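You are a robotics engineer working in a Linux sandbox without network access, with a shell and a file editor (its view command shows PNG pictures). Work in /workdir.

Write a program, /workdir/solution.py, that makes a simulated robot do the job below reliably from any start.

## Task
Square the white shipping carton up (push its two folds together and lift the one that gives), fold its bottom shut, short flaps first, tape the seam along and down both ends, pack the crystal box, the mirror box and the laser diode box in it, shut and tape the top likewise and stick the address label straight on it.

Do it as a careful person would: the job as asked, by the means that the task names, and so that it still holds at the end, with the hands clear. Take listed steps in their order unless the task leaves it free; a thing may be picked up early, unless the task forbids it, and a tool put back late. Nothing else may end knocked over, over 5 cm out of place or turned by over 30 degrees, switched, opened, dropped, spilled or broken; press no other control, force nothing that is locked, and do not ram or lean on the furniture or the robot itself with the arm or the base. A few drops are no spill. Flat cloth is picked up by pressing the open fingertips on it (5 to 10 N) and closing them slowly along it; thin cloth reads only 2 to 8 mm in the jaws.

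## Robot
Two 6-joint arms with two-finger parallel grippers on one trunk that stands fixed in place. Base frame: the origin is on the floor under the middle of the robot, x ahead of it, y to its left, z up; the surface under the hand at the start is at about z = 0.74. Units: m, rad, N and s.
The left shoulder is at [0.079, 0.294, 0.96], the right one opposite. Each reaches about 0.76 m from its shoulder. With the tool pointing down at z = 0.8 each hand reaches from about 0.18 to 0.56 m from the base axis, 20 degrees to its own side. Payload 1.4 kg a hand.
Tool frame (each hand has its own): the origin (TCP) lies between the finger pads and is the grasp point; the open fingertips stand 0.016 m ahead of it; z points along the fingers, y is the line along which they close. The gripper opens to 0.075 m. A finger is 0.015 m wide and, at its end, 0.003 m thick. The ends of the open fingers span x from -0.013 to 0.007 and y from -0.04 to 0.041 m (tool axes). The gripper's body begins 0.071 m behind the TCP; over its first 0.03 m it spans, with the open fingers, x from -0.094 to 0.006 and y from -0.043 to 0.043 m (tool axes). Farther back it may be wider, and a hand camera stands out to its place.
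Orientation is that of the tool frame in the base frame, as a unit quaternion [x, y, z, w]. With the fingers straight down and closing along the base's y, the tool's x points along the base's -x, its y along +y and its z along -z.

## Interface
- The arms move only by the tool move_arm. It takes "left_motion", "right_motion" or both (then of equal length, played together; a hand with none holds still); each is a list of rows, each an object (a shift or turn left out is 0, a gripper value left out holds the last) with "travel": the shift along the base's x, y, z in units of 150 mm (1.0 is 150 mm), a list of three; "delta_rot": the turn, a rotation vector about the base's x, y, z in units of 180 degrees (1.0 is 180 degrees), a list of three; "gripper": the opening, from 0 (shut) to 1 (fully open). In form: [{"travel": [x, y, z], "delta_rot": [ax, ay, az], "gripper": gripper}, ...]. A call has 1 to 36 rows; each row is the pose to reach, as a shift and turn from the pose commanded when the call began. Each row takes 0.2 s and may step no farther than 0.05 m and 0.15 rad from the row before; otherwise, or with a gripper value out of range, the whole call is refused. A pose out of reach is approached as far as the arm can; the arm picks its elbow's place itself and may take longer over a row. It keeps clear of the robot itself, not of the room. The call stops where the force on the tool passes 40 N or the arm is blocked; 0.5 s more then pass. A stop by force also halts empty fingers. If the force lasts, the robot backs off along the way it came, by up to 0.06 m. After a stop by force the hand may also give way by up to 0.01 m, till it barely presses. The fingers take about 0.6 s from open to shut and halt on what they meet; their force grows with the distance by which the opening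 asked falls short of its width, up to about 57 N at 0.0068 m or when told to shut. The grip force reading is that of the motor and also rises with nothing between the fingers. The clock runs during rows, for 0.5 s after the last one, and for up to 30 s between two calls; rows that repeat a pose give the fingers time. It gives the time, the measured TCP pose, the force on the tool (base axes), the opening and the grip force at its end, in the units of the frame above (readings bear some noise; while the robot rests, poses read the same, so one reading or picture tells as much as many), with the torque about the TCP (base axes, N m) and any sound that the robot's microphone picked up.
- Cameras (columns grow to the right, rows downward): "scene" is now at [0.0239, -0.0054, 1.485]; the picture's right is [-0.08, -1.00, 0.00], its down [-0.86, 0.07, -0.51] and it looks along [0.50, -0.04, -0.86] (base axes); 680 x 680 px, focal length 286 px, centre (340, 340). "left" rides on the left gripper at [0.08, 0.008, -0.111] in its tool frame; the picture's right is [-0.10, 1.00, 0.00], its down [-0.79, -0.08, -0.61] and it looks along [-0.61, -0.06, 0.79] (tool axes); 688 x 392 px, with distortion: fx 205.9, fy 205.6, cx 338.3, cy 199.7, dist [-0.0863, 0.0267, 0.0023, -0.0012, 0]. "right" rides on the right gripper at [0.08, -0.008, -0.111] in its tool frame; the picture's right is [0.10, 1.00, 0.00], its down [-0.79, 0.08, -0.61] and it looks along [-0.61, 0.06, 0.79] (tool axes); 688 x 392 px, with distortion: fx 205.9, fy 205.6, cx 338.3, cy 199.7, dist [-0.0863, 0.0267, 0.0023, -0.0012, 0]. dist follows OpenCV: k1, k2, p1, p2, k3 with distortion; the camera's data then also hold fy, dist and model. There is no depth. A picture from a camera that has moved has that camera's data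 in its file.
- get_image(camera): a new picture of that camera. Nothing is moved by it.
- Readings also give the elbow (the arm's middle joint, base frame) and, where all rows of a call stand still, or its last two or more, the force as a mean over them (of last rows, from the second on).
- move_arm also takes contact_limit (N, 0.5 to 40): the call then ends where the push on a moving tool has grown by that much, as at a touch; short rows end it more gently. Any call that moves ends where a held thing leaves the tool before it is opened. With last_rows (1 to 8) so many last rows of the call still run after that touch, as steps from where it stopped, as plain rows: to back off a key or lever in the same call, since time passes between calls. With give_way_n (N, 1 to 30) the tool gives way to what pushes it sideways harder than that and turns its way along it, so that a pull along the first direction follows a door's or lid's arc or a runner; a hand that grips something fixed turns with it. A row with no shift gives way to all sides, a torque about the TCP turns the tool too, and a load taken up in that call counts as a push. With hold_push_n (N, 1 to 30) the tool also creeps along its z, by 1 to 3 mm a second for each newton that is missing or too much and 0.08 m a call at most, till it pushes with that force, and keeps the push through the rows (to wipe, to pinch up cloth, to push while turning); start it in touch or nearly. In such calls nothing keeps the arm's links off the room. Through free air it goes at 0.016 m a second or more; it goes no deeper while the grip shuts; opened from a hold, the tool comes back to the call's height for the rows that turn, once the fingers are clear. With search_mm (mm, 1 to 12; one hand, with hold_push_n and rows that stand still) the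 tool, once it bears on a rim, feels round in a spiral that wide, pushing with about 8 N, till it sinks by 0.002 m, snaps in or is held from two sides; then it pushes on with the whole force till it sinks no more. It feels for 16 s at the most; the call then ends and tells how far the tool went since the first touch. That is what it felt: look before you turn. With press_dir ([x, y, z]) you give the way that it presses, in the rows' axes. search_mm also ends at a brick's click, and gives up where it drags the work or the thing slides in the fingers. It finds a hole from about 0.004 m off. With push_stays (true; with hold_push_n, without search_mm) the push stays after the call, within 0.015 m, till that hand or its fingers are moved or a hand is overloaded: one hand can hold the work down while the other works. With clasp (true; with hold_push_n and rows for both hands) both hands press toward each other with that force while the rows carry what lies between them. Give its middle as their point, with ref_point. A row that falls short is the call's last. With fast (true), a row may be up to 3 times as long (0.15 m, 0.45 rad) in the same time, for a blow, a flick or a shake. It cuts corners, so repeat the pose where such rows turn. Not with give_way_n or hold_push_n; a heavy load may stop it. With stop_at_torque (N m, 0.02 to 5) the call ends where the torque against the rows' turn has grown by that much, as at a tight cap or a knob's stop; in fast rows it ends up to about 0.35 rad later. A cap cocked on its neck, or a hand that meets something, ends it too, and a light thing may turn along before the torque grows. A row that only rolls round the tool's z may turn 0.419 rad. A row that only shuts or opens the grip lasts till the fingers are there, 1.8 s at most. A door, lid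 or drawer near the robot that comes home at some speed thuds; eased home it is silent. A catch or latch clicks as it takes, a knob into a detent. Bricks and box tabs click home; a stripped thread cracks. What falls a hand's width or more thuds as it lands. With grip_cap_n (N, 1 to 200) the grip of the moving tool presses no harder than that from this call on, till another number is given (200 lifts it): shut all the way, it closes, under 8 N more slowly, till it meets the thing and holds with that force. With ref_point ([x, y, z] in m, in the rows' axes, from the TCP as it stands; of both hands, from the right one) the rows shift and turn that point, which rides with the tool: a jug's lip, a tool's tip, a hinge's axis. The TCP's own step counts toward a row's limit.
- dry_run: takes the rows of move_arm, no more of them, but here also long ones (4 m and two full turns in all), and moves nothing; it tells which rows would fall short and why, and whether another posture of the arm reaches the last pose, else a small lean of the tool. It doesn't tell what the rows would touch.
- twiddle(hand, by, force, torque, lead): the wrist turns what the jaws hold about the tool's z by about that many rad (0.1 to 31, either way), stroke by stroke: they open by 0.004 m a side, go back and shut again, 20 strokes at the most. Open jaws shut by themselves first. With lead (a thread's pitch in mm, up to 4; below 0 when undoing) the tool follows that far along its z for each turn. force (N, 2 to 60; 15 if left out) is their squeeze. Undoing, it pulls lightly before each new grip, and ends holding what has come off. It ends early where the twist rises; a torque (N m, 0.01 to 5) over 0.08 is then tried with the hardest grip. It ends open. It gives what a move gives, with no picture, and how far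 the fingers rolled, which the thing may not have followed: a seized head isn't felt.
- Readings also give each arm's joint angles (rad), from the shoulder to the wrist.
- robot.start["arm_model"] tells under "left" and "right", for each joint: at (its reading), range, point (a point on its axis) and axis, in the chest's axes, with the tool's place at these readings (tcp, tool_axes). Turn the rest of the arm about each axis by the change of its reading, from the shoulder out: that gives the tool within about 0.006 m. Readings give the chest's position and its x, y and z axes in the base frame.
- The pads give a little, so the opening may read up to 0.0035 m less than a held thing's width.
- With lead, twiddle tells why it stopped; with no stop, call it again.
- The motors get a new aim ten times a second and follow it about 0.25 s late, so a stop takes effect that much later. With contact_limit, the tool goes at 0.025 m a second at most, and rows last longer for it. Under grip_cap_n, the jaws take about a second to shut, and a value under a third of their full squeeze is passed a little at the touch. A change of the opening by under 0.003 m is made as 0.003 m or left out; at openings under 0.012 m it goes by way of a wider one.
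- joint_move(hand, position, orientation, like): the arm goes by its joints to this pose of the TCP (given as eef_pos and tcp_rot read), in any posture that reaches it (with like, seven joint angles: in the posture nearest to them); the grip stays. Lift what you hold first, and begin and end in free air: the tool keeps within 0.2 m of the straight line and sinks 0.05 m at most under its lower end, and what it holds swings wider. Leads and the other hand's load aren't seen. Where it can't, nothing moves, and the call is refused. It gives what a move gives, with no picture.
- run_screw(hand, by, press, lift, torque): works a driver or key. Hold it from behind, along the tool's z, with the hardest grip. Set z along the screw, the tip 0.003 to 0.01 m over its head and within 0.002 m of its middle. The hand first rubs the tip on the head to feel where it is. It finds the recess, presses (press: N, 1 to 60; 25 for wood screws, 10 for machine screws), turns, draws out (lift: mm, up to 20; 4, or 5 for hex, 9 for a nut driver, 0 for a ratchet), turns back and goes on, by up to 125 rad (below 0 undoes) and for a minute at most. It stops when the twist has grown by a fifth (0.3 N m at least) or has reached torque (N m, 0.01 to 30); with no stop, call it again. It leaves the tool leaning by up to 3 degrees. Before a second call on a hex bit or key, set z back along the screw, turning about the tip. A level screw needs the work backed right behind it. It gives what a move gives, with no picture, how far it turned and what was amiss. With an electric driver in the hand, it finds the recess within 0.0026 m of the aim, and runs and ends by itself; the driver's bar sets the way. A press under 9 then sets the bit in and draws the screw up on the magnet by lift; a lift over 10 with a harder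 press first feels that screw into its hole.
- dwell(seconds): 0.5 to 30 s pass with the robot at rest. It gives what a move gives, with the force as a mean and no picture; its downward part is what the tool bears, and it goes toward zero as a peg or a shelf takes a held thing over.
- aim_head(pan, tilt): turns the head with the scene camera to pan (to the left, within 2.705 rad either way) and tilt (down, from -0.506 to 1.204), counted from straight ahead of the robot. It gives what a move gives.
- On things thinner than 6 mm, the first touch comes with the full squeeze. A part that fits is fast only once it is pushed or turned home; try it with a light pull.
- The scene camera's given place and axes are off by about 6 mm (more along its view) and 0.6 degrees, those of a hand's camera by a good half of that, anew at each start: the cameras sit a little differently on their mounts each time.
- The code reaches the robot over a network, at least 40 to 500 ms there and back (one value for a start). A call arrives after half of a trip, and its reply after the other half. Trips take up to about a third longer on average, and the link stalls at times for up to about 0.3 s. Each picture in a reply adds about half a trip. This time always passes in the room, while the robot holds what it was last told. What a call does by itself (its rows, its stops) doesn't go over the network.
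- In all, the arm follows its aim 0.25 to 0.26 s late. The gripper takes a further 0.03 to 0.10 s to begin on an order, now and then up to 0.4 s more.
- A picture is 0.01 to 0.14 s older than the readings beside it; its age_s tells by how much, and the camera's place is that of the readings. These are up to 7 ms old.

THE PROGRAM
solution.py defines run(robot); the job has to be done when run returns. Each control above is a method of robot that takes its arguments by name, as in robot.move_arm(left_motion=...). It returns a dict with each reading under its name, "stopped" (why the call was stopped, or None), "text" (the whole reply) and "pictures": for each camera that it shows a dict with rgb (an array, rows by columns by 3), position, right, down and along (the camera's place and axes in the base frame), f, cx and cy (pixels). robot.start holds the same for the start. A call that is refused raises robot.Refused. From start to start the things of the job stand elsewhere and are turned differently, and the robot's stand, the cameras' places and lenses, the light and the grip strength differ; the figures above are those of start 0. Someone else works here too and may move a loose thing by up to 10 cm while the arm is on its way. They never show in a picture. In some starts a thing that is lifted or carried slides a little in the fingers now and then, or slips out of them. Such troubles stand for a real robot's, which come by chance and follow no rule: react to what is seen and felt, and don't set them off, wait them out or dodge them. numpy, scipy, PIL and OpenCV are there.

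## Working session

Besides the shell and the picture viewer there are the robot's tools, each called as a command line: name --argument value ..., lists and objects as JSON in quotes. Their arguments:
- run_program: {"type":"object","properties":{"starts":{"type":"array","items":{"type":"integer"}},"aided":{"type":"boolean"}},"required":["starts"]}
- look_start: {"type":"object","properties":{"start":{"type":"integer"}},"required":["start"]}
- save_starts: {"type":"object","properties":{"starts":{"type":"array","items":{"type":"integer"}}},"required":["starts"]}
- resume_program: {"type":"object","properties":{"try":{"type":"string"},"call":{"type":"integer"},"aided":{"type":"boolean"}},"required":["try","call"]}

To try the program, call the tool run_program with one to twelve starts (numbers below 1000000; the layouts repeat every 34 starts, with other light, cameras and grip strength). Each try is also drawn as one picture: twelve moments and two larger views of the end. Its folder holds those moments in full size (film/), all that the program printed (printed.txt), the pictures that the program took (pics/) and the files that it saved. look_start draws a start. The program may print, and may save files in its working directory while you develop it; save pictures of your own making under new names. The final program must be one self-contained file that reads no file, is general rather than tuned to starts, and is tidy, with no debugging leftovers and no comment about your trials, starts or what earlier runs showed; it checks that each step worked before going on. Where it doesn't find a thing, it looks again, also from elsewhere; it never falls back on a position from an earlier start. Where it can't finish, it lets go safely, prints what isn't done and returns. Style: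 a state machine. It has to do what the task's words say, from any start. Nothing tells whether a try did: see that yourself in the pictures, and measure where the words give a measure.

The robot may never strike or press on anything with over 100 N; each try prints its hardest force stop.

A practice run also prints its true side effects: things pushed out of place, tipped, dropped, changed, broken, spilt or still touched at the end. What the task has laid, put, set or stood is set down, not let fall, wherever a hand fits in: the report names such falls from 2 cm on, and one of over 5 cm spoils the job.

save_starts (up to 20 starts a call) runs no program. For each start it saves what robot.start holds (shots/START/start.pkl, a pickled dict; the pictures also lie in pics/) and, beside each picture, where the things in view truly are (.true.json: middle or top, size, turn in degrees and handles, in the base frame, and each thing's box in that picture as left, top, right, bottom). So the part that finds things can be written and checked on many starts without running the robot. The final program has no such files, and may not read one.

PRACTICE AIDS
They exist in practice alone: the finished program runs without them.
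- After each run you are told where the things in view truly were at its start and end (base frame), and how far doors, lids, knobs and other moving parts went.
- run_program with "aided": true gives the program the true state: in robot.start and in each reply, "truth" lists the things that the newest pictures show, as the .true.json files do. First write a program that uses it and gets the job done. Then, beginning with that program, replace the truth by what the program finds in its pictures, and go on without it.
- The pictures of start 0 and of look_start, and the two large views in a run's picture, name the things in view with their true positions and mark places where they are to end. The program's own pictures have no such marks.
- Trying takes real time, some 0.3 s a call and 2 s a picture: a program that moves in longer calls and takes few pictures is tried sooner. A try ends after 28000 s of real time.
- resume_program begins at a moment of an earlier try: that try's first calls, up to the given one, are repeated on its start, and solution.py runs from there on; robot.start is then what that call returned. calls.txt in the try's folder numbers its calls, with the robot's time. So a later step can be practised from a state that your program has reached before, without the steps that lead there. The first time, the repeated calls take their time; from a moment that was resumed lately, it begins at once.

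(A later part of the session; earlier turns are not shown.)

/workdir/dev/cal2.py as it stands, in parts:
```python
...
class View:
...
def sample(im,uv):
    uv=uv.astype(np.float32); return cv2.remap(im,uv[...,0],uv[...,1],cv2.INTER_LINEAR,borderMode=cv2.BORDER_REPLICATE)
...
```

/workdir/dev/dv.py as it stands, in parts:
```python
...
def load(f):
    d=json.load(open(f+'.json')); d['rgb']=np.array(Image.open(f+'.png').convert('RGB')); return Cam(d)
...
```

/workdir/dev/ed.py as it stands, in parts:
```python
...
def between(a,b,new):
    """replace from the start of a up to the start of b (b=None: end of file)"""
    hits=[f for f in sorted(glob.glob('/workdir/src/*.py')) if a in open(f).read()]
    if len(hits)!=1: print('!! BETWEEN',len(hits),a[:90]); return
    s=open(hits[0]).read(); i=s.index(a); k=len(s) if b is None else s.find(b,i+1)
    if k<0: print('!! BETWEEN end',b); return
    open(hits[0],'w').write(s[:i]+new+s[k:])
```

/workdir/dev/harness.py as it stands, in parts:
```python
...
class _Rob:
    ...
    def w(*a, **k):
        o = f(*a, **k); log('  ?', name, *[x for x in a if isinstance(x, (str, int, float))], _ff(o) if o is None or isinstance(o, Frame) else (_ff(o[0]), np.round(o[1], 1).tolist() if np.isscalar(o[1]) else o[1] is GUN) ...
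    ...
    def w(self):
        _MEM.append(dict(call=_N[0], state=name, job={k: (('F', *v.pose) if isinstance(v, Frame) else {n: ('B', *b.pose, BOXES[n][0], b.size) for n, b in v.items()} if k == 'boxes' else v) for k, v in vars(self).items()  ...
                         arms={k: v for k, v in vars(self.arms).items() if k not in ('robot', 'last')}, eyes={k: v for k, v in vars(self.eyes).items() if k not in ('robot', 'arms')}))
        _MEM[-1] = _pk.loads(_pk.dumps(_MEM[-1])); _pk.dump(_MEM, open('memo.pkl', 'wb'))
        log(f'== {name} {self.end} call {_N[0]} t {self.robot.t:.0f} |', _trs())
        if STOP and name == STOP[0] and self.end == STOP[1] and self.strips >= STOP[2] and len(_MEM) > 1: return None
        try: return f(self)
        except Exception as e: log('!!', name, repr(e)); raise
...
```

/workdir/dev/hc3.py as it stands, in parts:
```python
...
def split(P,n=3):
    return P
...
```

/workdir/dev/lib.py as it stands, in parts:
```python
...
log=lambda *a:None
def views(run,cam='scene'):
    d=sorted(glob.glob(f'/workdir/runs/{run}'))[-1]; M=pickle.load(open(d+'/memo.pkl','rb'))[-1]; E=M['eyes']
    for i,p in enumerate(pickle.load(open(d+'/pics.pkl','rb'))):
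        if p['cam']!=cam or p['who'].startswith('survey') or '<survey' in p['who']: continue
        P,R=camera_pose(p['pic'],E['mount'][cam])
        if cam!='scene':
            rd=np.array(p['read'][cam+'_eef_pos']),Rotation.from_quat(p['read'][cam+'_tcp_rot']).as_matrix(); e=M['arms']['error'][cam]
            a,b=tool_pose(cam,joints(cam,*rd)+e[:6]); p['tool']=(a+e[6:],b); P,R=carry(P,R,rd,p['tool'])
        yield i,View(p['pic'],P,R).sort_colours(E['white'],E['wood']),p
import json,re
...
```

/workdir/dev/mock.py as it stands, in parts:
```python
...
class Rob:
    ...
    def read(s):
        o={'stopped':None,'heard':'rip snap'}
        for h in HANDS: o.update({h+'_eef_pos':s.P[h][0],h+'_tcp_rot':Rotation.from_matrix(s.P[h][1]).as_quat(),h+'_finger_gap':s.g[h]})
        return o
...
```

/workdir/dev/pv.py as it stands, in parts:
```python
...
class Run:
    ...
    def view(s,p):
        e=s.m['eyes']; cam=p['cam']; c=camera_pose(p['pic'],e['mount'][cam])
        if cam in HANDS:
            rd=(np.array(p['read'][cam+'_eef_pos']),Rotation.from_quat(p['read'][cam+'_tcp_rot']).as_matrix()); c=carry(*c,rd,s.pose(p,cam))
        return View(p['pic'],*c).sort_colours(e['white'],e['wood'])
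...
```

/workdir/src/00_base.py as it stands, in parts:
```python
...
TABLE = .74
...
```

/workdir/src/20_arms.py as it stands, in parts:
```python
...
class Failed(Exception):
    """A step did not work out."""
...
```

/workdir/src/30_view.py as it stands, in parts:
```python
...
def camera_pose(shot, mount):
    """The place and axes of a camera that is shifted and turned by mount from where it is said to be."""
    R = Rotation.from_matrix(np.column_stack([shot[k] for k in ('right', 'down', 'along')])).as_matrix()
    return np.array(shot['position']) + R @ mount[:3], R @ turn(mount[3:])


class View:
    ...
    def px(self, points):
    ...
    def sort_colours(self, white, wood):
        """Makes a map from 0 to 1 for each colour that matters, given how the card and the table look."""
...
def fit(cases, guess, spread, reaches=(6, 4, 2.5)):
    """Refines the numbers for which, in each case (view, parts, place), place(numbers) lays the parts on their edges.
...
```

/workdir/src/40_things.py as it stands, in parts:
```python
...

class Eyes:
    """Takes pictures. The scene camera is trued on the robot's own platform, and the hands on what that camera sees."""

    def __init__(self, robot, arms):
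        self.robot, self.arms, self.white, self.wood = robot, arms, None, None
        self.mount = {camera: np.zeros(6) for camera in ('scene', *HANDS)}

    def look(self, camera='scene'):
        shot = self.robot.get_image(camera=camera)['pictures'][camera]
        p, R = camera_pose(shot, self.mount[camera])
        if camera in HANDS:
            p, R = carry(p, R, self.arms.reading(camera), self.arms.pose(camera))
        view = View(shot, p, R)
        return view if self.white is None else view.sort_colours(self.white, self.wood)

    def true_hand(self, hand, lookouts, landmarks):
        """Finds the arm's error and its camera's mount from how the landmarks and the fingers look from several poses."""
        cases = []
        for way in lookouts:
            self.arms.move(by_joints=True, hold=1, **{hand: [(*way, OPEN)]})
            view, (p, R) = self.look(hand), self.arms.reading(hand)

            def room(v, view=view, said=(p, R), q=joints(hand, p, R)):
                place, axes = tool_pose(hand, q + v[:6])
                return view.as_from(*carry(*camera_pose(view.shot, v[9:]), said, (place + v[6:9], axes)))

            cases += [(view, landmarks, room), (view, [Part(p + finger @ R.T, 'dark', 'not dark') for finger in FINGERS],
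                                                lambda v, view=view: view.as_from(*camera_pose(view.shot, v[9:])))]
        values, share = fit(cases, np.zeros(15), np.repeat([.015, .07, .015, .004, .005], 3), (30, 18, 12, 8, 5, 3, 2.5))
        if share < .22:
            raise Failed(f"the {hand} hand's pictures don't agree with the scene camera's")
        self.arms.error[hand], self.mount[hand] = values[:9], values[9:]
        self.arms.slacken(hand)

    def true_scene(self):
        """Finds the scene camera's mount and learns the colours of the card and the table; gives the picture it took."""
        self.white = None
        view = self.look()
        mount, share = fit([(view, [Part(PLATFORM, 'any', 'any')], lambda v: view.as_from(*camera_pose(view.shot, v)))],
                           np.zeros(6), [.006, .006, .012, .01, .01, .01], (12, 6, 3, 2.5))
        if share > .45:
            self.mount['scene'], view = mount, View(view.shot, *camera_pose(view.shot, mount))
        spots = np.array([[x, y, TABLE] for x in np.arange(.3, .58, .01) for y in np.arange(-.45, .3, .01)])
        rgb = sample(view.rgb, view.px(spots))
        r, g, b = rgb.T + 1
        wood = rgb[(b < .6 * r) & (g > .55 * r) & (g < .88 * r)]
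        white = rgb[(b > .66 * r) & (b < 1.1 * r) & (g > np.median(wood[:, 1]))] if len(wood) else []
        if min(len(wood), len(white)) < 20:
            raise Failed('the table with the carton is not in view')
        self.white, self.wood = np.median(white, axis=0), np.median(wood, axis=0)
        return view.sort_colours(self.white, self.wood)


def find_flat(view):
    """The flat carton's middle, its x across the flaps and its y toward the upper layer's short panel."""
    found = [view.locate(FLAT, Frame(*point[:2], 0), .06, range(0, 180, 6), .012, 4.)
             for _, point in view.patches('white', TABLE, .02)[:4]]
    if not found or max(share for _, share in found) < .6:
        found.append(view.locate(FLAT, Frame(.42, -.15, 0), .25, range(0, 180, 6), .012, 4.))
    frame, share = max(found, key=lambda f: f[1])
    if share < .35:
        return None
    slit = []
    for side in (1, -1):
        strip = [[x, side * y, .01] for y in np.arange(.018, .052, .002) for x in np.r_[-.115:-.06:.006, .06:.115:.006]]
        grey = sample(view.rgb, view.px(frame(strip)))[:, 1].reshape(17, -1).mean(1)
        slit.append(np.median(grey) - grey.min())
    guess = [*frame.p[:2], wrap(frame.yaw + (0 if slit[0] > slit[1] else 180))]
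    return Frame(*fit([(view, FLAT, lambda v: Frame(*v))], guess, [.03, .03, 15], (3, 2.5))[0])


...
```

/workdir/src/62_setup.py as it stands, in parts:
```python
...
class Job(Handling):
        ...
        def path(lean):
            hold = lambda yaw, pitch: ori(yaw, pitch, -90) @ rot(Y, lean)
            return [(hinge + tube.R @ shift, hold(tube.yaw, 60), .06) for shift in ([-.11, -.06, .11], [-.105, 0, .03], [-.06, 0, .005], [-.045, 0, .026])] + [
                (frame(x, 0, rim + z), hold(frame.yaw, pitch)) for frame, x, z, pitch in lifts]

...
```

View /tmp/t.png

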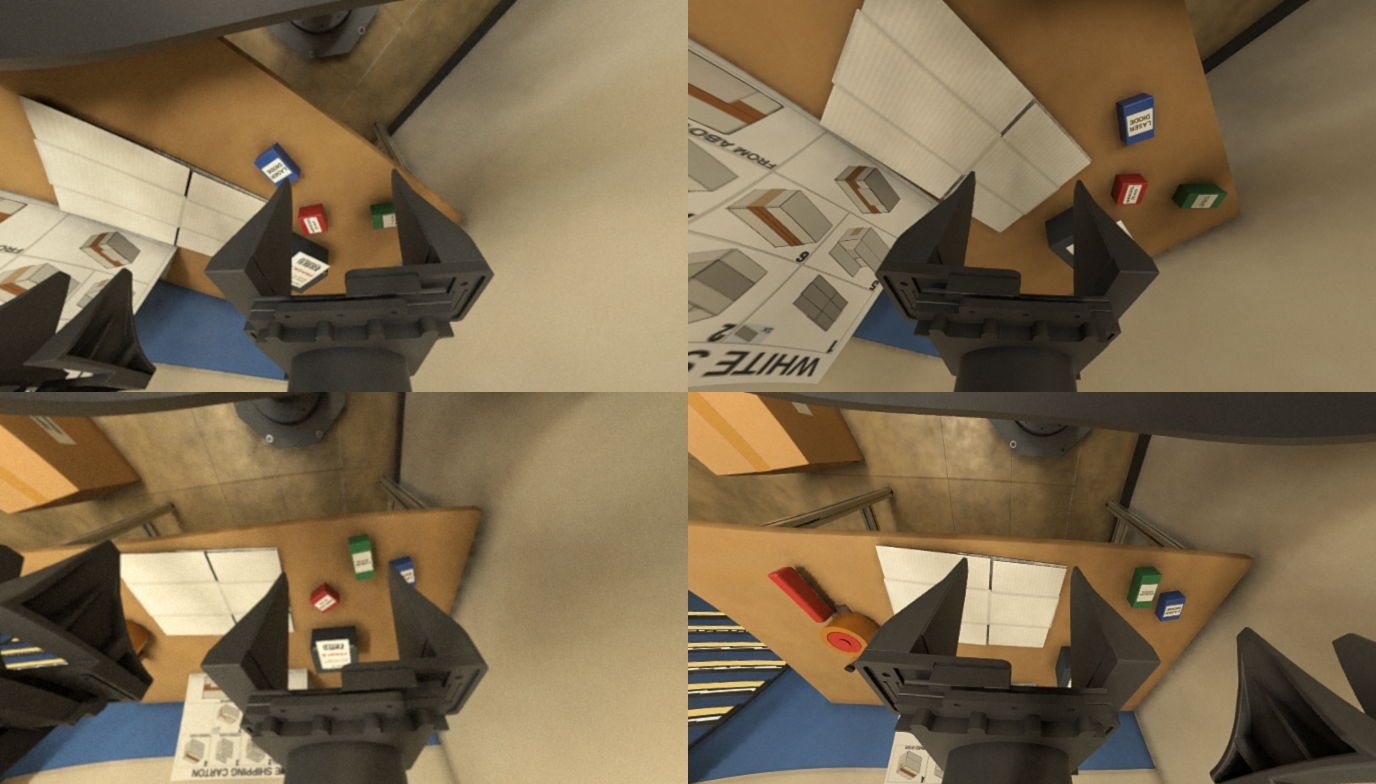

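save_starts --starts '[5000,5001,5002,5003,5004,5005,5006,5007,5008,5009,5010,5011,5012,5013,5014,5015,5016,5017,5018,5019]'

```text
shots/5000: start.pkl, pics/000_scene.true.json, pics/000_right.true.json, pics/000_left.true.json
shots/5001: start.pkl, pics/000_scene.true.json, pics/000_right.true.json, pics/000_left.true.json
shots/5002: start.pkl, pics/000_scene.true.json, pics/000_right.true.json, pics/000_left.true.json
shots/5003: start.pkl, pics/000_scene.true.json, pics/000_right.true.json, pics/000_left.true.json
shots/5004: start.pkl, pics/000_scene.true.json, pics/000_right.true.json, pics/000_left.true.json
shots/5005: start.pkl, pics/000_scene.true.json, pics/000_right.true.json, pics/000_left.true.json
shots/5006: start.pkl, pics/000_scene.true.json, pics/000_right.true.json, pics/000_left.true.json
shots/5007: start.pkl, pics/000_scene.true.json, pics/000_right.true.json, pics/000_left.true.json
shots/5008: start.pkl, pics/000_scene.true.json, pics/000_right.true.json, pics/000_left.true.json
shots/5009: start.pkl, pics/000_scene.true.json, pics/000_right.true.json, pics/000_left.true.json
shots/5010: start.pkl, pics/000_scene.true.json, pics/000_right.true.json, pics/000_left.true.json
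shots/5011: start.pkl, pics/000_scene.true.json, pics/000_right.true.json, pics/000_left.true.json
shots/5012: start.pkl, pics/000_scene.true.json, pics/000_right.true.json, pics/000_left.true.json
shots/5013: start.pkl, pics/000_scene.true.json, pics/000_right.true.json, pics/000_left.true.json
shots/5014: start.pkl, pics/000_scene.true.json, pics/000_right.true.json, pics/000_left.true.json
shots/5015: start.pkl, pics/000_scene.true.json, pics/000_right.true.json, pics/000_left.true.json
shots/5016: start.pkl, pics/000_scene.true.json, pics/000_right.true.json, pics/000_left.true.json
shots/5017: start.pkl, pics/000_scene.true.json, pics/000_right.true.json, pics/000_left.true.json
shots/5018: start.pkl, pics/000_scene.true.json, pics/000_right.true.json, pics/000_left.true.json
shots/5019: start.pkl, pics/000_scene.true.json, pics/000_right.true.json, pics/000_left.true.json
```

```bash
cd /workdir; cat src/64_tape.py; sed -n 244,256p src/62_setup.py
```

```text
    # ------------------------------------------------------------ taping

    def hold_down(self, rim, z=.004, grip=.04, lean=0., force=(0, 0, -9)):
        """The left fingertips on both sides of the seam."""
        return pushing('left', over(rim, 'left', (0, HOLD_Y, z), 48, grip, lean), rim.R @ force)

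    def brace(self, rim, off=0., force=(0, 0, 0)):
        """The left hand astride the carton's left edge: one fingertip on the top, the other behind the end wall."""
        middle = np.array([0, LONG - .03 * cos(36) + off, .004 - .03 * sin(36) + off])
        return pushing('left', at(rim(middle), rim.R @ ori(-90, 36, -90), .06, [-.003, 0, .016]), rim.R @ force)

    def take_brace(self, rim):
        self.arms.move(by_joints=True, left=[self.brace(rim, .045)])
        self.arms.move(.012, left=[self.brace(rim, .005), self.brace(rim, 0, (0, -1, -8))])

    def shut_flaps(self, rim):
        """Presses both long flaps down; then the left hand spreads its fingers over the seam and holds them alone."""
        arms = self.arms

        def tip(hand, angle, off=0.):
            return on_long_flap(rim, hand, angle, HOLD_Y - .065 * (hand == 'right'), off)

        arms.move(by_joints=True, **{h: [raised(tip(h, 25, .015), .04, 0.)] for h in HANDS})
        arms.move(.02, **{h: [tip(h, 25, .015)] for h in HANDS})
        self.bend(**{h: [pushing(h, tip(h, a), rim.R @ flap_force(-s * X, a) * share)
                         for a, share in ((35, .2), (50, .5), (65, .8), (80, 1), (90, 1.4))] for h, s in SIDE.items()})
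        arms.move(.01, left=[pushing('left', over(rim, 'left', (-.018, HOLD_Y, .004), 48, 0., 15), -6 * Z)])
        arms.move(.008, hold=2, left=[self.hold_down(rim, .009, lean=15, force=(0, 0, -6)), self.hold_down(rim)])
        arms.shift(.02, right=[rim.R @ [0, -.01, .03], rim.R @ [0, -.14, .08]])
        self.home('right')

    def roller(self, rim, point, lean, force=(0, 0, 0)):
        """The waypoint that has the gun's roller at a point of the carton, its handle leaning back along the seam."""
        p, R = self.held
        R_tool = rim.R @ rot(X, lean) @ np.column_stack([-Z, -Y, -X]) @ R.T
        way = at(rim(point), R_tool, None, p + R @ ROLLER)
        return pushing('right', self.bearing_gun(way), rim.R @ force, p + R @ ROLLER)

    def bearing_gun(self, way):
        return pushing('right', way, GUN_WEIGHT * Z, self.held[0] + self.held[1] @ GUN_MIDDLE)

    def sight_gun(self):
        tool = self.arms.pose('right')
        self.held = refit_held(self.eyes.look(), GUN, tool, self.held) or refit_held(self.eyes.look('right'), GUN, tool, self.held)
        log('    held', self.held and (np.round(self.held[0] * 1e3), np.round(np.degrees(rotvec(self.held[1] @ np.diag([1, -1, -1]) @ rot(Y, 20))), 1)))
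        if self.held is None:
            raise Failed('the tape gun is not in the hand')

    def roll(self, rim, inward, points, lean):
        """Feels for a face with the roller, presses it on, and rolls it through the points, steering out what it misses them by.

        Gives the waypoint at which the roller is off the face again, and how much deeper than thought the face was met.
        """
        arms, shift, depth = self.arms, np.zeros(3), -.012
        steps = [(points[0], force) for force in (0, 0, 1.5, 2, 3.5, ROLLING_FORCE)] + [(point, ROLLING_FORCE) for point in points[1:]]
        for point, force in steps:
            point = np.array(point) + depth * inward
            against = {'left': [self.brace(rim, 0, (0, -1 - force, -8))]} if inward[1] else {}
            arms.move(.008, .05, right=[self.roller(rim, point + shift, lean, force * inward)], **against)
            miss = rim.local(arms.point('right', self.held[0] + self.held[1] @ ROLLER)) - point
            if force:
                depth += miss @ inward
                miss -= miss @ inward * inward
            shift = np.clip(shift - (.6 if force else 1) * miss, -.03, .03)
            log('    roll', np.round(point * 1e3), force, np.round(miss * 1e3), np.round(depth * 1e3), np.round(shift * 1e3), arms.heard)
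            if np.linalg.norm(miss) > .035 or depth > .03:
                raise Failed('the roller has left its track')
        return self.roller(rim, point + shift - .02 * inward, lean), depth

    def tape(self):
        """Lays a strip from past the seam's middle to its right end and down that wall, and draws it off."""
        self.park_gun()
        arms, rim = self.arms, self.carton_at(self.end, 'shut', .04) if self.strips else self.find_carton('loose')
        if self.strips:
            self.take_brace(rim)
        else:
            self.shut_flaps(rim)
        grasp = self.take_gun(self.gun_place, backward=True)
        place = moved(grasp, self.gun, self.gun_place)
        via = [self.bearing_gun(way) for way in (raised(place, .03), raised(place, .1), (self.spot(.05, -.345, .27), ori(self.spot.yaw + 40, 34)))]
        rim = self.find_carton('shut')
        arms.move(.015, right=[self.bearing_gun(raised(grasp, .03))])
        self.way_back['right'] = via[::-1] + [place]
        arms.move(.03, .11, hold=1, right=via[1:] + [self.roller(rim, (0, -.16, .05), 18), self.roller(rim, (0, -.04, .05), 10)])
        self.sight_gun()
        wall, top = -LONG - ROLLER_RADIUS, .004 + ROLLER_RADIUS
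        off, depth = self.roll(rim, -Z, [(0, y, top) for y in (.016, 0, -.017, -.034, -.051, -.068, -.085, -.099)], 8)
        if not self.strips:
            arms.shift(.02, left=[.02 * Z, rim.R @ [0, .04, .06]])
            self.take_brace(rim)
        arms.move(.012, .05, right=[off, self.roller(rim, (0, wall - .012, top + .01), 14), self.roller(rim, (0, wall - .014, -.005 - depth), 18)])
        off, _ = self.roll(rim, Y, [(0, wall, z - depth) for z in (-.007, -.02, -.033, -.046, -.056)], 18)
        arms.move(.012, .05, right=[off], left=[self.brace(rim, 0, (0, 0, -10))])
        arms.move(.02, .08, right=[self.roller(rim, (0, -.2, .04), 18)])
        self.put_back('right', after_stop=False)
        arms.move(.02, left=[self.brace(rim, .005), self.brace(rim, .045)])
        self.home()
        return self.check_tape

    def check_tape(self):
        """Looks for the strip on the seam's right half and on the end wall below it."""
        rim = self.find_carton('loose')
        seam = self.eyes.look().share('brown', rim(spread(.008, (-.1, -.005), .004)))
        self.arms.move(by_joints=True, hold=1, right=[(rim(-.01, -.2, .03), rim.R @ ori(75, 30), OPEN)])
        wall = self.eyes.look('right').share('brown', rim(spread(.008, (-LONG, -LONG), (-.035, -.008))))
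        self.home('right')
        log('    taped', seam, wall)
        if min(seam, wall) < .75:
            return self.tape
        self.strips += 1
        return self.turn_carton if self.strips == 1 else self.tip_over if self.end == 'bottom' else self.return_gun

    def turn_carton(self):
        """Turns the carton end for end, in two strokes, with a hand at each of two opposite corners."""
        arms, rim = self.arms, self.find_carton('shut')
        done = rim.yaw - self.spot.yaw
        if done > 172:
            self.carton = Frame(*rim.p[:2], rim.yaw - 180)
            return self.tape
        outward, end = (X, 110) if done < 70 else (-Y, 180)
        stand = self.short_of_feeder(self.stand(self.end), (WIDE + .013, LONG + .013), 180)
        stages = [Frame(*(rim.p + min(2 * t, 1) * (stand.p - rim.p))[:2], rim.yaw + t * (end - done), rim.p[2]) for t in np.linspace(0, 1, 12)]
        arms.move(by_joints=True, **{h: [raised(peg(rim, h, s * outward, .016), .08, 0.)] for h, s in SIDE.items()})
        arms.move(.02, **{h: [peg(rim, h, s * outward, .016)] for h, s in SIDE.items()})
        arms.move(.012, .08, hold=1, **{h: [peg(stage, h, s * outward, -.002) for stage in stages] for h, s in SIDE.items()})
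        arms.move(.015, **{h: [peg(stages[-1], h, s * outward, .014), raised(peg(stages[-1], h, s * outward, .014), .08)] for h, s in SIDE.items()})
        self.home()
        self.carton = Frame(*stages[-1].pose)
        return self.turn_carton

    def tip_over(self):
        """Lifts the carton between both hands and lays it on its far wall, with the open end toward the robot."""
        arms, start = self.arms, self.carton_at('bottom', 'shut', .035)
        end = Frame(*self.spot(.005, STANDS['packing'][1] - .005)[:2], self.spot.yaw)

        def carried(*steps):
            return {h: [clasp(Frame(*(start.pose + roll / 90 * (end.pose - start.pose)), TABLE + height), h, roll, off, force)
                        for roll, height, off, force in steps] for h in HANDS}

        arms.move(by_joints=True, **carried((20, .19, .03, 0)))
        arms.move(.015, **carried((0, .126, .018, 0), (0, .126, .005, 0)))
        arms.move(.006, hold=1, **carried((0, .126, 0, 7)))
        arms.move(.012, .06, **carried((0, .138, 0, 7), (15, .154, 0, 7), (30, .16, 0, 7), (45, .156, 0, 7), (60, .143, 0, 7)))
        if arms.miss(*HANDS) > .018:
            raise Failed('the carton has slipped from between the hands')
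        arms.move(.012, .06, **carried((75, .12, 0, 7), (90, .088, 0, 7)))
        arms.move(.005, hold=1, **carried((90, .077, 0, 7)))
        arms.move(.012, **carried((90, .079, .01, 0), (80, .11, .025, 0), (55, .2, .035, 0)))
        self.home()
        return self.check_tipped

    def check_tipped(self):
        if find_tube(self.eyes.look(), self.spot, True) is None:
            return self.tip_over
        self.end, self.strips = 'top', 0
        return self.stand_up

    # ------------------------------------------------------------ packing

    def pack(self):
        """Sets the next box down on the carton's floor."""
        name = next(n for n in PACKING if n in self.boxes)
        arms, (along, halfway, (x, y, pitch, slant)), width = self.arms, PACKING[name], BOXES[name][1][1]
        self.carton_at('packing', 'up', .012)
        solids = [(self.carton, standing_parts(RIM['top'], 'up')[0].corners)]
        grasp, room = self.box_grasp(name, pitch, [along], solids)
        log('    room', room)
        if room < 0:
            self.set_aside(name, solids)
            grasp, _ = self.box_grasp(name, pitch, [along], solids)
        _, grasp = self.take_box(name, grasp)
        arms.move(.025, left=[raised(grasp, .06)])
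        self.find_carton('up')
        over_it, way_in = in_carton(self.carton, 0, .02, .25, 27, 15), in_carton(self.carton, *halfway[:2], .1, *halfway[2:])
        down = in_carton(self.carton, x, y, FLOOR + self.boxes[name].size[2] - BOX_DEPTH + width / 2 * sin(slant), pitch, slant)
        beside = in_carton(self.carton, -.04, .22, .245, 27, 15)
        self.way_back['left'].insert(0, beside)
        arms.move(.03, by_joints=True, left=[beside, over_it])
        self.check_hold('left', name, width)
        self.way_back['left'][:0] = [way_in, over_it]
        arms.move(.012, .06, left=[way_in])
        arms.track(3., 0, .008, .05, left=[way_in, raised(down, .04), raised(down, .012)])
        arms.move(.005, hold=1, left=[pushing('left', down, -1.5 * Z)])
        if arms.pose('left')[0][2] - down[0][2] > .045:
            raise Failed(f'the {name} does not go down into the carton')
        self.way_back['left'], arms.carrying = None, False
        arms.move(.005, hold=3, squeeze=200, left=[(down[0] + (arms.pose('left')[0] - down[0]) * Z, down[1], width + .01)])
        arms.move(.012, .06, left=[raised(down, .045), way_in, over_it])
        return self.check_packing

    def check_packing(self):
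        """Looks into the carton; the boxes that don't show there are still to be packed."""
        if self.arms.point('left', TIP)[1] > self.carton.p[1] + LONG:
            self.find_carton('up')
        self.arms.move(.03, by_joints=True, hold=1, left=[in_carton(self.carton, -.01, .06, .245, 30, 15), in_carton(self.carton, -.01, -.03, .225, 36, 15)])
        views = [self.eyes.look('left')]
        self.arms.move(.03, by_joints=True, left=[in_carton(self.carton, -.04, .2, .24, 27, 15)])
        self.home('left')
        views.append(self.eyes.look())
        self.boxes = {name: box for name, box in self.boxes.items() if not any(shows_inside(v, self.carton, name) for v in views)}
        return self.pack if self.boxes else self.fold_short_flaps

    # ------------------------------------------------------------ finishing

    def return_gun(self):
        if stands_at(self.find_gun(), self.gun_home, .022):
            return self.stick_label
        self.lay_gun(self.gun_home)
        return self.return_gun

    def take_label(self):
        """Pinches the label's free end and draws it off the feeder."""
        arms, label = self.arms, self.search('address label', find_label, 'left')
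        stations = ((-.1, .15), (-.084, .012), (-.052, .003), (-.07, .015), (-.1, .033), (-.1, .15))
        paths = [[(label(x, 0, LABEL_HEIGHT + z), ori(label.yaw, pitch, -90)) for x, z in stations] for pitch in (68, 60, 52)]
        path = arms.easiest('left', paths, self.solids(.004))

        def brightness():
            view = self.eyes.look('left')
            return np.percentile(sample(view.rgb, view.px(label(spread((-.015, .045), .028, LABEL_HEIGHT))))[:, 1], 70)

        arms.move(by_joints=True, hold=1, left=[(*path[0], .04)])
        before = brightness()
        arms.move(.02, left=path[1:2])
        arms.track(4., 1, .01, left=path[1:3])
        arms.fingers('left', 0., 20)
        for back in (.007, .013, .019):
            if arms.gap('left') > .0025:
                arms.fingers('left', .025)
                arms.move(.006, left=[(path[2][0] - back * label.R[:, 0], path[2][1], None, arms.lead['left'])])
                arms.fingers('left', 0.)
        if arms.gap('left') > .0025:
            raise Failed('the fingers have more than the label between them')
        arms.move(.008, left=path[3:5])
        arms.move(.025, left=path[5:])
        log('    bright', before, brightness())
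        if brightness() > .8 * before:
            raise Failed('the label is still on the feeder')

    def stick_label(self):
        """Lays the label's hanging end on the top; the right hand holds it there while the left lets go, and pats it down."""
        arms = self.arms
        self.find_carton('shut')
        self.take_label()
        place = self.label_place(self.find_carton('shut'))

        def holding(y, z, grip=None):
            return at(place(0, y, z), place.R @ ori(-90, 62, -90), grip)

        def patting(y, z, grip=None, force=0.):
            return pushing('right', over(place, 'right', (0, y, z), 45, grip), -force * Z)

        arms.move(.025, .09, by_joints=True, left=[holding(.012, .11)], right=[patting(-.13, .06, .04)])
        arms.move(.008, hold=1, left=[holding(y, z) for y, z in ((.012, .06), (.02, .045), (.026, .03), (.03, .015))])
        arms.move(.02, right=[patting(-.045, .03)])
        arms.move(.008, hold=1, right=[patting(-.045, .004), patting(-.04, 0, force=7)])
        arms.move(.005, hold=2, squeeze=200, left=[holding(.03, .017, .014)])
        arms.move(.006, left=[holding(.065, .02), holding(.09, .04)])
        self.home('left')
        arms.move(.012, right=[patting(-.04, .015)])
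        for grip, places in ((.02, np.linspace(-.04, .048, 7)), (.052, np.linspace(.048, -.05, 8))):
            arms.move(.008, right=[way for y in places for way in (patting(y, .012, grip), patting(y, .002), patting(y, 0, force=7),
                                                                  patting(y, 0, force=7), patting(y, .002), patting(y, .012))])
        arms.move(right=[patting(-.13, .07)])
        self.home('right')
        return self.check_label

    @staticmethod
    def label_place(rim):
        return Frame(*rim(LABEL_SHIFT, 0)[:2], rim.yaw, rim.p[2] + .004)

    def check_label(self):
        """The label shows where it covers the tape, and its edge there tells whether it is straight."""
        place, view = self.label_place(self.find_carton('shut')), self.eyes.look()
        if view.share('brown', place(spread((-.028, -.012), .035, 0))) > .4:
            return self.stick_label
        edge = [Part(block(*LABEL_HALF[::-1], (0,)), 'white', 'brown', block((-.02, .1), .1, (0,)))]
        askew = fit([(view, edge, lambda v: Frame(*v, place.p[2]))], place.pose, [.015, .015, 8])[0][2] - place.yaw
        log('    askew', askew, view.share('brown', place(spread((-.028, -.012), .035, 0))))
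        if abs(askew) > 7:
            print(f'Not done: the label is askew by {abs(askew):.0f} degrees.')
        return None
        """Slides the flat carton under two fingertips to the spot, square to it."""
        arms, flat = self.arms, self.search('flat carton', find_flat, 'right')
        target = Frame(*self.spot(.005, .008 - FLAT_SHIFT)[:2], self.spot.yaw)
        angle = wrap(target.yaw - flat.yaw)
        if flat.off(target) < .013 and abs(angle) < 4.5:
            return self.square_up
        target = self.short_of_feeder(target, FLAT_HALF + .008, -angle)
        angle = 0 if abs(angle) > 35 and flat.off(target) > .04 else np.clip(angle, -55, 55)

        def strokes(hand, angle, bias):
            s, across = SIDE[hand], rot(Z, self.spot.yaw + bias - angle / 2) @ Y
            across *= min(.15, (FLAT_HALF / (abs(across @ flat.R)[:2] + 1e-6)).min() - .025)
            tips = [flat.p + t * (target.p - flat.p) + rot(Z, t * angle) @ across * s + .006 * Z for t in np.linspace(0, 1, 6)]
```

save_starts --starts '[5020,5021,5022,5023,5024,5025,5026,5027,5028,5029,5030,5031,5032,5033,5034,5035,5036,5037,5038,5039]'

```text
shots/5020: start.pkl, pics/000_scene.true.json, pics/000_right.true.json, pics/000_left.true.json
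shots/5021: start.pkl, pics/000_scene.true.json, pics/000_right.true.json, pics/000_left.true.json
shots/5022: start.pkl, pics/000_scene.true.json, pics/000_right.true.json, pics/000_left.true.json
shots/5023: start.pkl, pics/000_scene.true.json, pics/000_right.true.json, pics/000_left.true.json
shots/5024: start.pkl, pics/000_scene.true.json, pics/000_right.true.json, pics/000_left.true.json
shots/5025: start.pkl, pics/000_scene.true.json, pics/000_right.true.json, pics/000_left.true.json
shots/5026: start.pkl, pics/000_scene.true.json, pics/000_right.true.json, pics/000_left.true.json
shots/5027: start.pkl, pics/000_scene.true.json, pics/000_right.true.json, pics/000_left.true.json
shots/5028: start.pkl, pics/000_scene.true.json, pics/000_right.true.json, pics/000_left.true.json
shots/5029: start.pkl, pics/000_scene.true.json, pics/000_right.true.json, pics/000_left.true.json
shots/5030: start.pkl, pics/000_scene.true.json, pics/000_right.true.json, pics/000_left.true.json
shots/5031: start.pkl, pics/000_scene.true.json, pics/000_right.true.json, pics/000_left.true.json
shots/5032: start.pkl, pics/000_scene.true.json, pics/000_right.true.json, pics/000_left.true.json
shots/5033: start.pkl, pics/000_scene.true.json, pics/000_right.true.json, pics/000_left.true.json
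shots/5034: start.pkl, pics/000_scene.true.json, pics/000_right.true.json, pics/000_left.true.json
shots/5035: start.pkl, pics/000_scene.true.json, pics/000_right.true.json, pics/000_left.true.json
shots/5036: start.pkl, pics/000_scene.true.json, pics/000_right.true.json, pics/000_left.true.json
shots/5037: start.pkl, pics/000_scene.true.json, pics/000_right.true.json, pics/000_left.true.json
shots/5038: start.pkl, pics/000_scene.true.json, pics/000_right.true.json, pics/000_left.true.json
shots/5039: start.pkl, pics/000_scene.true.json, pics/000_right.true.json, pics/000_left.true.json
```

save_starts --starts '[5040,5041,5042,5043,5044,5045,5046,5047,5048,5049,5050,5051,5052,5053,5054,5055,5056,5057,5058,5059]'

```text
shots/5040: start.pkl, pics/000_scene.true.json, pics/000_right.true.json, pics/000_left.true.json
shots/5041: start.pkl, pics/000_scene.true.json, pics/000_right.true.json, pics/000_left.true.json
shots/5042: start.pkl, pics/000_scene.true.json, pics/000_right.true.json, pics/000_left.true.json
shots/5043: start.pkl, pics/000_scene.true.json, pics/000_right.true.json, pics/000_left.true.json
shots/5044: start.pkl, pics/000_scene.true.json, pics/000_right.true.json, pics/000_left.true.json
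shots/5045: start.pkl, pics/000_scene.true.json, pics/000_right.true.json, pics/000_left.true.json
shots/5046: start.pkl, pics/000_scene.true.json, pics/000_right.true.json, pics/000_left.true.json
shots/5047: start.pkl, pics/000_scene.true.json, pics/000_right.true.json, pics/000_left.true.json
shots/5048: start.pkl, pics/000_scene.true.json, pics/000_right.true.json, pics/000_left.true.json
shots/5049: start.pkl, pics/000_scene.true.json, pics/000_right.true.json, pics/000_left.true.json
shots/5050: start.pkl, pics/000_scene.true.json, pics/000_right.true.json, pics/000_left.true.json
shots/5051: start.pkl, pics/000_scene.true.json, pics/000_right.true.json, pics/000_left.true.json
shots/5052: start.pkl, pics/000_scene.true.json, pics/000_right.true.json, pics/000_left.true.json
shots/5053: start.pkl, pics/000_scene.true.json, pics/000_right.true.json, pics/000_left.true.json
shots/5054: start.pkl, pics/000_scene.true.json, pics/000_right.true.json, pics/000_left.true.json
shots/5055: start.pkl, pics/000_scene.true.json, pics/000_right.true.json, pics/000_left.true.json
shots/5056: start.pkl, pics/000_scene.true.json, pics/000_right.true.json, pics/000_left.true.json
shots/5057: start.pkl, pics/000_scene.true.json, pics/000_right.true.json, pics/000_left.true.json
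shots/5058: start.pkl, pics/000_scene.true.json, pics/000_right.true.json, pics/000_left.true.json
shots/5059: start.pkl, pics/000_scene.true.json, pics/000_right.true.json, pics/000_left.true.json
```

```bash
cd /workdir; cat > /tmp/c2.py <<'E'
exec(open('/workdir/dev/lib.py').read())
SPOTS = np.array([[x, y, TABLE] for x in np.arange(.3, .58, .01) for y in np.arange(-.45, .3, .01)])
def shades(views):
    rgb = np.concatenate([sample(view.rgb, view.px(SPOTS)) for view in views]) + 1
    rgb = rgb[rgb.max(1) > 1]
    white = np.median(rgb[rgb[:, 2] > .7 * np.percentile(rgb[:, 2], 95)], axis=0)
    r, g, b = (rgb / white).T
    wood = rgb[(b < .72 * r) & (g > .6 * r) & (g < .92 * r)]
    return white, np.median(wood, axis=0), len(wood)
def old(view):
    rgb = sample(view.rgb, view.px(SPOTS)); r,g,b=rgb.T+1
    wood = rgb[(b < .6 * r) & (g > .55 * r) & (g < .88 * r)]
    white = rgb[(b > .66 * r) & (b < 1.1 * r) & (g > np.median(wood[:, 1]))]
    return np.median(white,0),np.median(wood,0)
if __name__=='__main__':
  T=[]
  for d in sorted(glob.glob('shots/*'),key=lambda s:int(s.split('/')[1])):
    P=pickle.load(open(d+'/start.pkl','rb'))['pictures']; row=[]
    for c in ('scene','left','right'):
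        v=View(P[c],*camera_pose(P[c],np.zeros(6))); w,o,n=shades([v]); q=o/w
        row+=[w[1],w[2]/w[0],w[1]/w[0],q[0],q[2]/q[0],q[1]/q[0],n]
        if c=='scene': ow,oo=old(v); dd=[*(w/ow),*(o/oo)]
    T.append([int(d[6:])]+row+dd)
  T=np.array(T); np.set_printoptions(precision=2,suppress=True,linewidth=220)
  for p in (0,5,50,95,100): print(p,np.percentile(T,p,axis=0)[1:])
  for c in (8,15):
    for k,n in ((0,'g'),(1,'b/r'),(2,'g/r')): x=T[:,c+k]/T[:,1+k]; print(n,np.percentile(x,(0,5,50,95,100)),T[x.argmin(),0],T[x.argmax(),0])
E
python3 /tmp/c2.py
```

```text
0 [161.78   0.72   0.88   0.55   0.47   0.72 574.   153.81   0.72   0.89   0.48   0.42   0.71 617.   140.82   0.71   0.88   0.57   0.42   0.72 694.     1.     1.     1.01   1.     1.     1.  ]
5 [170.25   0.73   0.9    0.58   0.5    0.76 629.25 187.76   0.74   0.91   0.58   0.45   0.73 737.15 180.57   0.74   0.9    0.6    0.46   0.74 749.     1.01   1.01   1.01   1.     1.01   1.01]
50 [ 207.32    0.79    0.94    0.65    0.53    0.78  950.    221.79    0.81    0.95    0.64    0.52    0.77 1000.5   219.32    0.8     0.95    0.67    0.52    0.78  972.      1.02    1.02    1.02    1.01    1.01    1.02]
95 [ 245.47    0.9     1.      0.73    0.55    0.79 1214.4   255.53    0.98    1.      0.74    0.54    0.79 1175.1   255.41    0.94    1.      0.8     0.54    0.8  1157.85    1.05    1.06    1.06    1.02    1.02    1.03]
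100 [ 255.62    0.95    1.02    0.81    0.57    0.81 1290.    255.86    1.      1.04    0.77    0.55    0.8  1323.    255.96    1.      1.02    0.87    0.55    0.8  1254.      1.08    1.08    1.08    1.04    1.05    1.04]
g [0.85 0.92 1.07 1.23 1.33] 33.0 1.0
b/r [0.87 0.95 1.01 1.15 1.34] 5009.0 5044.0
g/r [0.93 0.96 1.01 1.07 1.13] 5009.0 5044.0
g [0.74 0.88 1.07 1.23 1.28] 5046.0 5022.0
b/r [0.88 0.94 1.02 1.16 1.26] 5009.0 5012.0
g/r [0.93 0.96 1.01 1.07 1.13] 15.0 5044.0
```

```bash
cd /workdir; cat dev/harness.py; cat dev/build.py; cat dev/sum.sh
```

```text
# ======== development harness (not in the final program)
import pickle as _pk, base64 as _b64, traceback as _tb, sys as _sys
_LOG = open('log.txt', 'w'); _MEM = []; _T = {}; _J = [None]; _N = [0]
def log(*a): print(*a, file=_LOG, flush=True)
def _trs():
    T = {k.replace('white shipping ', ''): v for k, v in _T.items()}; o = ''
    if 'carton' in T: t = T['carton']; o += f"C{t['centre']} y{t['yaw']:.0f} t{t['tilt']}"
    A = {k.split()[1][:2] + k.split()[2][0]: t['now'] for k, t in T.items() if 'now' in t}
    if 'carton right wall' in T and 'carton' in T and abs(T['carton right wall']['centre'][2] - t['centre'][2]) > .001: o += f" rz{T['carton right wall']['centre'][2]}"
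    if 'baw' in A: o += f" w{180 - A['baw']:.0f}"
    if 'address label' in T and 'label' in _who(): t = T['address label']; return f"L{t['centre']} y{t['yaw']} t{t.get('tilt')} " + o[:22]
    for k in sorted(A, key=lambda k: k[::-1]):
        if k[2] != 'w' and abs(A[k]) > 2.5 and not (_J[0].end == 'top' and k[2] == 'b' and abs(A[k] - 90) < 2): o += f' {k}={A[k]:.0f}'
    return o
def _trc():
    t = _T.get('white shipping carton')
    if not t: return ''
    c = np.array(t['centre']); yaw = t['yaw'] + 90
    if t['tilt'] > 45: c = c + rot(Z, yaw) @ [.0765, 0, 0]
    return f"T({c[0]:.3f},{c[1]:.3f},{yaw:.1f})"
def _ff(f): return 'None' if f is None else f'({f.p[0]:.3f},{f.p[1]:.3f},{f.yaw:.1f})'
_USUAL = {'stopped', 'text', 'heard', 'truth', 'pictures'}
class _Rob:
    def __init__(s, r): s.r = r; s.start = r.start; s.Refused = r.Refused; s.t = r.start['time_s']
    def __getattr__(s, k):
        f = getattr(s.r, k)
        def g(**kw):
            o = f(**kw); _N[0] += 1; s.t = o.get('time_s', s.t)
            if k == 'dry_run': log('   dry', [str(v)[:90] for kk, v in o.items() if 'short' in kk])
            if k == 'move_arm':
                _odd = {kk: str(v)[:200] for kk, v in o.items() if kk not in _USUAL and kk not in s.start and v and 'allow a turn' not in kk and 'mean force' not in kk}
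                if _odd and not o['stopped']: log('   ODD', _odd)
                if o['stopped']: log('   STOP', {kk: v for kk, v in o.items() if kk not in ('text', 'truth', 'pictures', 'arm_model')})
                _w = [round(float(np.linalg.norm(o[h + '_wrist_force']))) for h in HANDS]
                if max(_w) > 26: log('   W', _w, [np.round(o[h + '_wrist_force']).astype(int).tolist() for h in HANDS])
            for t in o.get('truth') or ():
                if t['name'] in ('leaflet', 'label feeder') and t['name'] in _T and (np.linalg.norm(np.subtract(t['centre'], _T[t['name']]['centre'])) > .0015 or abs(t['yaw'] - _T[t['name']]['yaw']) > 1): log('   MOVED', t['name'], t['centre'], t['yaw'], _who())
            if o.get('truth'): _T.update({t['name']: t for t in o['truth']})
            if k == 'move_arm' and MOST_ROWS < 36 and 'red tape gun' in _T:
                p, R = np.array(o['right_eef_pos']), Rotation.from_quat(o['right_tcp_rot']).as_matrix(); t = _T['red tape gun']
                log('     H', round(s.t, 1), np.round(p, 3), np.round(R.T @ (np.array(t['centre']) - p) * 1e3), t['centre'], t.get('tilt'), o['right_finger_gap'], o['right_grip_force'], o.get('heard', ''))
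            if k == 'get_image' and KEEP: _PICS.append(dict(t=s.t, cam=kw['camera'], pic=o['pictures'][kw['camera']], truth=dict(_T), who=_who(), read={k: v for k, v in _J[0].arms.last.items() if k.startswith(('left_', 'right_'))}))
            return o
        return g
_PICS = []
def _who():
    f = _sys._getframe(2); L = []
    while f:
        if isinstance(f.f_locals.get('self'), Handling) and f.f_code.co_name not in ('run', 'w'): L.append(f'{f.f_code.co_name}:{f.f_lineno}')
        f = f.f_back
    return '<'.join(L[:2])
_mv = Arms.move
def _move(s, *a, **k):
    try: _mv(s, *a, **k)
    finally:
        o = f'  {_N[0]} [{s.robot.t:.0f}] {_who()}'
        for h in HANDS:
            if h in k:
                p, R = s.pose(h); g = s.goal[h]
                o += f" {h[0]} e{np.round((p - g[0]) * 1e3).astype(int).tolist()} a{np.degrees(np.linalg.norm(rotvec(R @ g[1].T))):.0f} F{np.round(s.push(h)).astype(int).tolist()} g{s.gap(h) * 1e3:.0f} m{np.degrees(s.margin(h, [g])):.0f}"
                lag = (s.aim[h][0] - s.reading(h)[0]) * 1e3
                if np.linalg.norm(lag) > 46: o += f' LAG{np.linalg.norm(lag):.0f}'
        if s.carrying:
            for n, t in _T.items():
                for h in HANDS:
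                    if _J[0].way_back[h] and ('gun' in n) == (h == 'right') and 'carton' not in n and 'label' not in n:
                        p, R = s.pose(h); c = R.T @ (np.array(t['centre']) - p)
                        if np.linalg.norm(c) < (.15 if h == 'right' else .04): o += f" H{np.round(c * 1e3).astype(int).tolist()} gf{s.last[h + '_grip_force']:.0f}"
        log(o.replace(', ', ','), s.heard, s.last['stopped'] or '', '|', _trs())
        for kk, vv in s.last.items():
            if 'out of reach' in kk: log('   OOR', kk[:5], vv, [(np.round(s.reading(h)[0], 3).tolist(), np.round(s.last[h + '_joint angles'], 2).tolist()) for h in HANDS if h in kk])
Arms.move = _move
def _spy(name):
    f = globals()[name]
    def w(*a, **k):
        o = f(*a, **k); log('  ?', name, *[x for x in a if isinstance(x, (str, int, float))], _ff(o) if o is None or isinstance(o, Frame) else (_ff(o[0]), np.round(o[1], 1).tolist() if np.isscalar(o[1]) else o[1] is GUN), _trc()); return o
    globals()[name] = w
for _n in [n for n in list(globals()) if n.startswith('find_') or n == 'refine']: _spy(_n)
def _wrap_state(name):
    f = getattr(Job, name)
    def w(self):
        _MEM.append(dict(call=_N[0], state=name, job={k: (('F', *v.pose) if isinstance(v, Frame) else {n: ('B', *b.pose, BOXES[n][0], b.size) for n, b in v.items()} if k == 'boxes' else v) for k, v in vars(self).items() if k not in ('robot', 'arms', 'eyes', 'survey')},
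                         arms={k: v for k, v in vars(self.arms).items() if k not in ('robot', 'last')}, eyes={k: v for k, v in vars(self.eyes).items() if k not in ('robot', 'arms')}))
        _MEM[-1] = _pk.loads(_pk.dumps(_MEM[-1])); _pk.dump(_MEM, open('memo.pkl', 'wb'))
        log(f'== {name} {self.end} call {_N[0]} t {self.robot.t:.0f} |', _trs())
        if STOP and name == STOP[0] and self.end == STOP[1] and self.strips >= STOP[2] and len(_MEM) > 1: return None
        try: return f(self)
        except Exception as e: log('!!', name, repr(e)); raise
    w.__name__ = name; setattr(Job, name, w)
for _n in STATES: _wrap_state(_n)
def run(robot):
    j = _J[0] = Job(_Rob(robot))
    if RESUME:
        m = _pk.loads(_b64.b64decode(RESUME)); _N[0] = m['call']; un = lambda v: Frame(*v[1:]) if isinstance(v, tuple) and isinstance(v[0], str) else {n: Box(Frame(*b[1:4]), *(b[4:] or BOXES[n])) if n in BOXES else b for n, b in v.items()} if isinstance(v, dict) else v
        vars(j).update({k: un(v) for k, v in m['job'].items()}); vars(j.arms).update(m['arms']); vars(j.eyes).update(m['eyes']); j.survey = getattr(j, m['state'])
    try: j.run()
    except Exception: log(_tb.format_exc()); print(_tb.format_exc()[-600:])
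    log('END', _trs(), {h: np.round(np.r_[np.degrees(e[:6]), e[6:] * 1e3], 1).tolist() for h, e in j.arms.error.items()})
    if KEEP: _pk.dump(_PICS, open('pics.pkl', 'wb'))
"""build.py [final] [stop=state,end,strips] [keep] [resume=RUN:state[:nth]]"""
import sys,glob,re,pickle,base64,py_compile
src=''.join(open(f).read() for f in sorted(glob.glob('/workdir/src/*.py'))); A=dict((a.split('=')+[''])[:2] for a in sys.argv[1:])
if 'final' not in A:
    states=sorted(set(re.findall(r'(?:return|else|state =) self\.(\w+)(?![\w(\[.])',src))&set(re.findall(r'def (\w+)\(self\):',src))|{'survey'}); res=None
    stop=(A['stop'].split(',')+['bottom',0][len(A['stop'].split(','))-1:]) if 'stop' in A else None
    if stop: stop[2]=int(stop[2])
    if 'resume' in A:
        r=A['resume'].split(':'); d=glob.glob(f'/workdir/runs/{r[0]}')[0]; M=[m for m in pickle.load(open(d+'/memo.pkl','rb')) if m['state']==r[1]]; m=M[int(r[2]) if len(r)>2 else 0]; m['state']=A.get('as',m['state'])
        res=base64.b64encode(pickle.dumps(m)).decode(); print('resume',r[0],'call',m['call'])
    src+=f'\nSTATES={states}\nSTOP={stop}\nKEEP={"keep" in A}\nRESUME={res!r}\n'+open('/workdir/dev/harness.py').read()
open('/workdir/solution.py','w').write(src); py_compile.compile('/workdir/solution.py',doraise=True)
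#!/bin/bash
# sum.sh RUNPREFIX : one line of states per start
for d in /workdir/runs/$1*; do echo "## $(basename $d): $(grep '^==\|^!!' $d/log.txt | sed -E 's/^== ([a-z_]+) .*/\1/; s/^!! [a-z_]+ (Failed)?/!!/' | sed -E 's/check_/c_/; s/fold_short_flaps/short/; s/fold_long_flaps/long/; s/turn_carton/turn/' | cut -c1-70 | uniq -c | awk '{c=$1; $1=""; printf "%s%s", $0, (c>1?"x"c:"")}' | sed 's/survey make_room clear_gun slide_flatx2 square_up/START/; s/tape c_tape turnx3 tape c_tape/TAPED/g; s/tip_over c_tipped stand_up c_standing/TIPPED/; s/pack c_packing pack c_packing pack c_packing/PACKED/; s/return_gunx2 stick_label c_label/FINISHED/')"; grep -h "taped\|askew" $d/log.txt | awk '{printf "%s %.2f %.2f; ", $1,$2,$3} END{print ""}'; done
```

```bash
cd /workdir; cat > /tmp/e.py <<'E'
import sys; sys.path.insert(0,'dev'); from ed import *
sub('''class Eyes:
    """Takes pictures.''','''def learn_shades(views):
    """How the white card and the table's wood look to a camera; each camera has a colour cast of its own."""
    spots = np.array([[x, y, TABLE] for x in np.arange(.3, .58, .01) for y in np.arange(-.45, .3, .01)])
    rgb = np.concatenate([sample(view.rgb, view.px(spots)) for view in views])
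    rgb = rgb[rgb.max(1) > 0] + 1
    white = np.median(rgb[rgb[:, 2] > .7 * np.percentile(rgb[:, 2], 95)], axis=0)
    r, g, b = (rgb / white).T
    wood = rgb[(b < .72 * r) & (g > .6 * r) & (g < .92 * r)]
    if len(wood) < 20:
        raise Failed('the table with the carton is not in view')
    return white, np.median(wood, axis=0)


class Eyes:
    """Takes pictures.''')
sub("self.robot, self.arms, self.white, self.wood = robot, arms, None, None","self.robot, self.arms, self.shades = robot, arms, {}")
sub("return view if self.white is None else view.sort_colours(self.white, self.wood)","return view.sort_colours(*self.shades[camera]) if self.shades else view")
sub("""        cases = []
        for way in lookouts:""","""        cases, views = [], []
        for way in lookouts:""")
sub("""            cases += [(view, landmarks, room),""","""            views.append(view)
            cases += [(view, landmarks, room),""")
sub("""        values, share = fit(cases, np.zeros(15),""","""        self.shades[hand] = learn_shades(views)
        for view in views:
            view.sort_colours(*self.shades[hand])
        values, share = fit(cases, np.zeros(15),""")
sub("""        if share < .22:
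            raise Failed(f"the {hand} hand's""","""        log('    trued', hand, share, self.shades[hand], self.shades['scene'])
        if share < .22:
            raise Failed(f"the {hand} hand's""")
sub('''        """Finds the scene camera's mount and learns the colours of the card and the table; gives the picture it took."""
        self.white = None''','''        """Finds the scene camera's mount and learns the colours of the card and the table; gives the picture it took."""
        self.shades = {}''')
between("        spots = np.array([[x, y, TABLE] for x in np.arange(.3, .58, .01) for y in np.arange(-.45, .3, .01)])\n        rgb = sample(view.rgb, view.px(spots))","def find_flat(view):","""        self.shades = dict.fromkeys(self.mount, learn_shades([view]))
        return view.sort_colours(*self.shades['scene'])


""")
E
python3 /tmp/e.py; grep -n -A14 "def true_scene" src/40_things.py; sed -i "s/sort_colours(E\['white'\],E\['wood'\])/sort_colours(*SH(E,locals()))/g" dev/lib.py; cat >> dev/lib.py <<'E'
def SH(E,L): return E['shades'][L.get('cam') or L['name'].split('_')[1]] if 'shades' in E else (E['white'],E['wood'])
E
python3 dev/build.py
```

```text
124:    def true_scene(self):
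125-        """Finds the scene camera's mount and learns the colours of the card and the table; gives the picture it took."""
126-        self.shades = {}
127-        view = self.look()
128-        mount, share = fit([(view, [Part(PLATFORM, 'any', 'any')], lambda v: view.as_from(*camera_pose(view.shot, v)))],
129-                           np.zeros(6), [.006, .006, .012, .01, .01, .01], (12, 6, 3, 2.5))
130-        if share > .45:
131-            self.mount['scene'], view = mount, View(view.shot, *camera_pose(view.shot, mount))
132-        self.shades = dict.fromkeys(self.mount, learn_shades([view]))
133-        return view.sort_colours(*self.shades['scene'])
134-
135-
136-def find_flat(view):
137-    """The flat carton's middle, its x across the flaps and its y toward the upper layer's short panel."""
138-    found = [view.locate(FLAT, Frame(*point[:2], 0), .06, range(0, 180, 6), .012, 4.)
```

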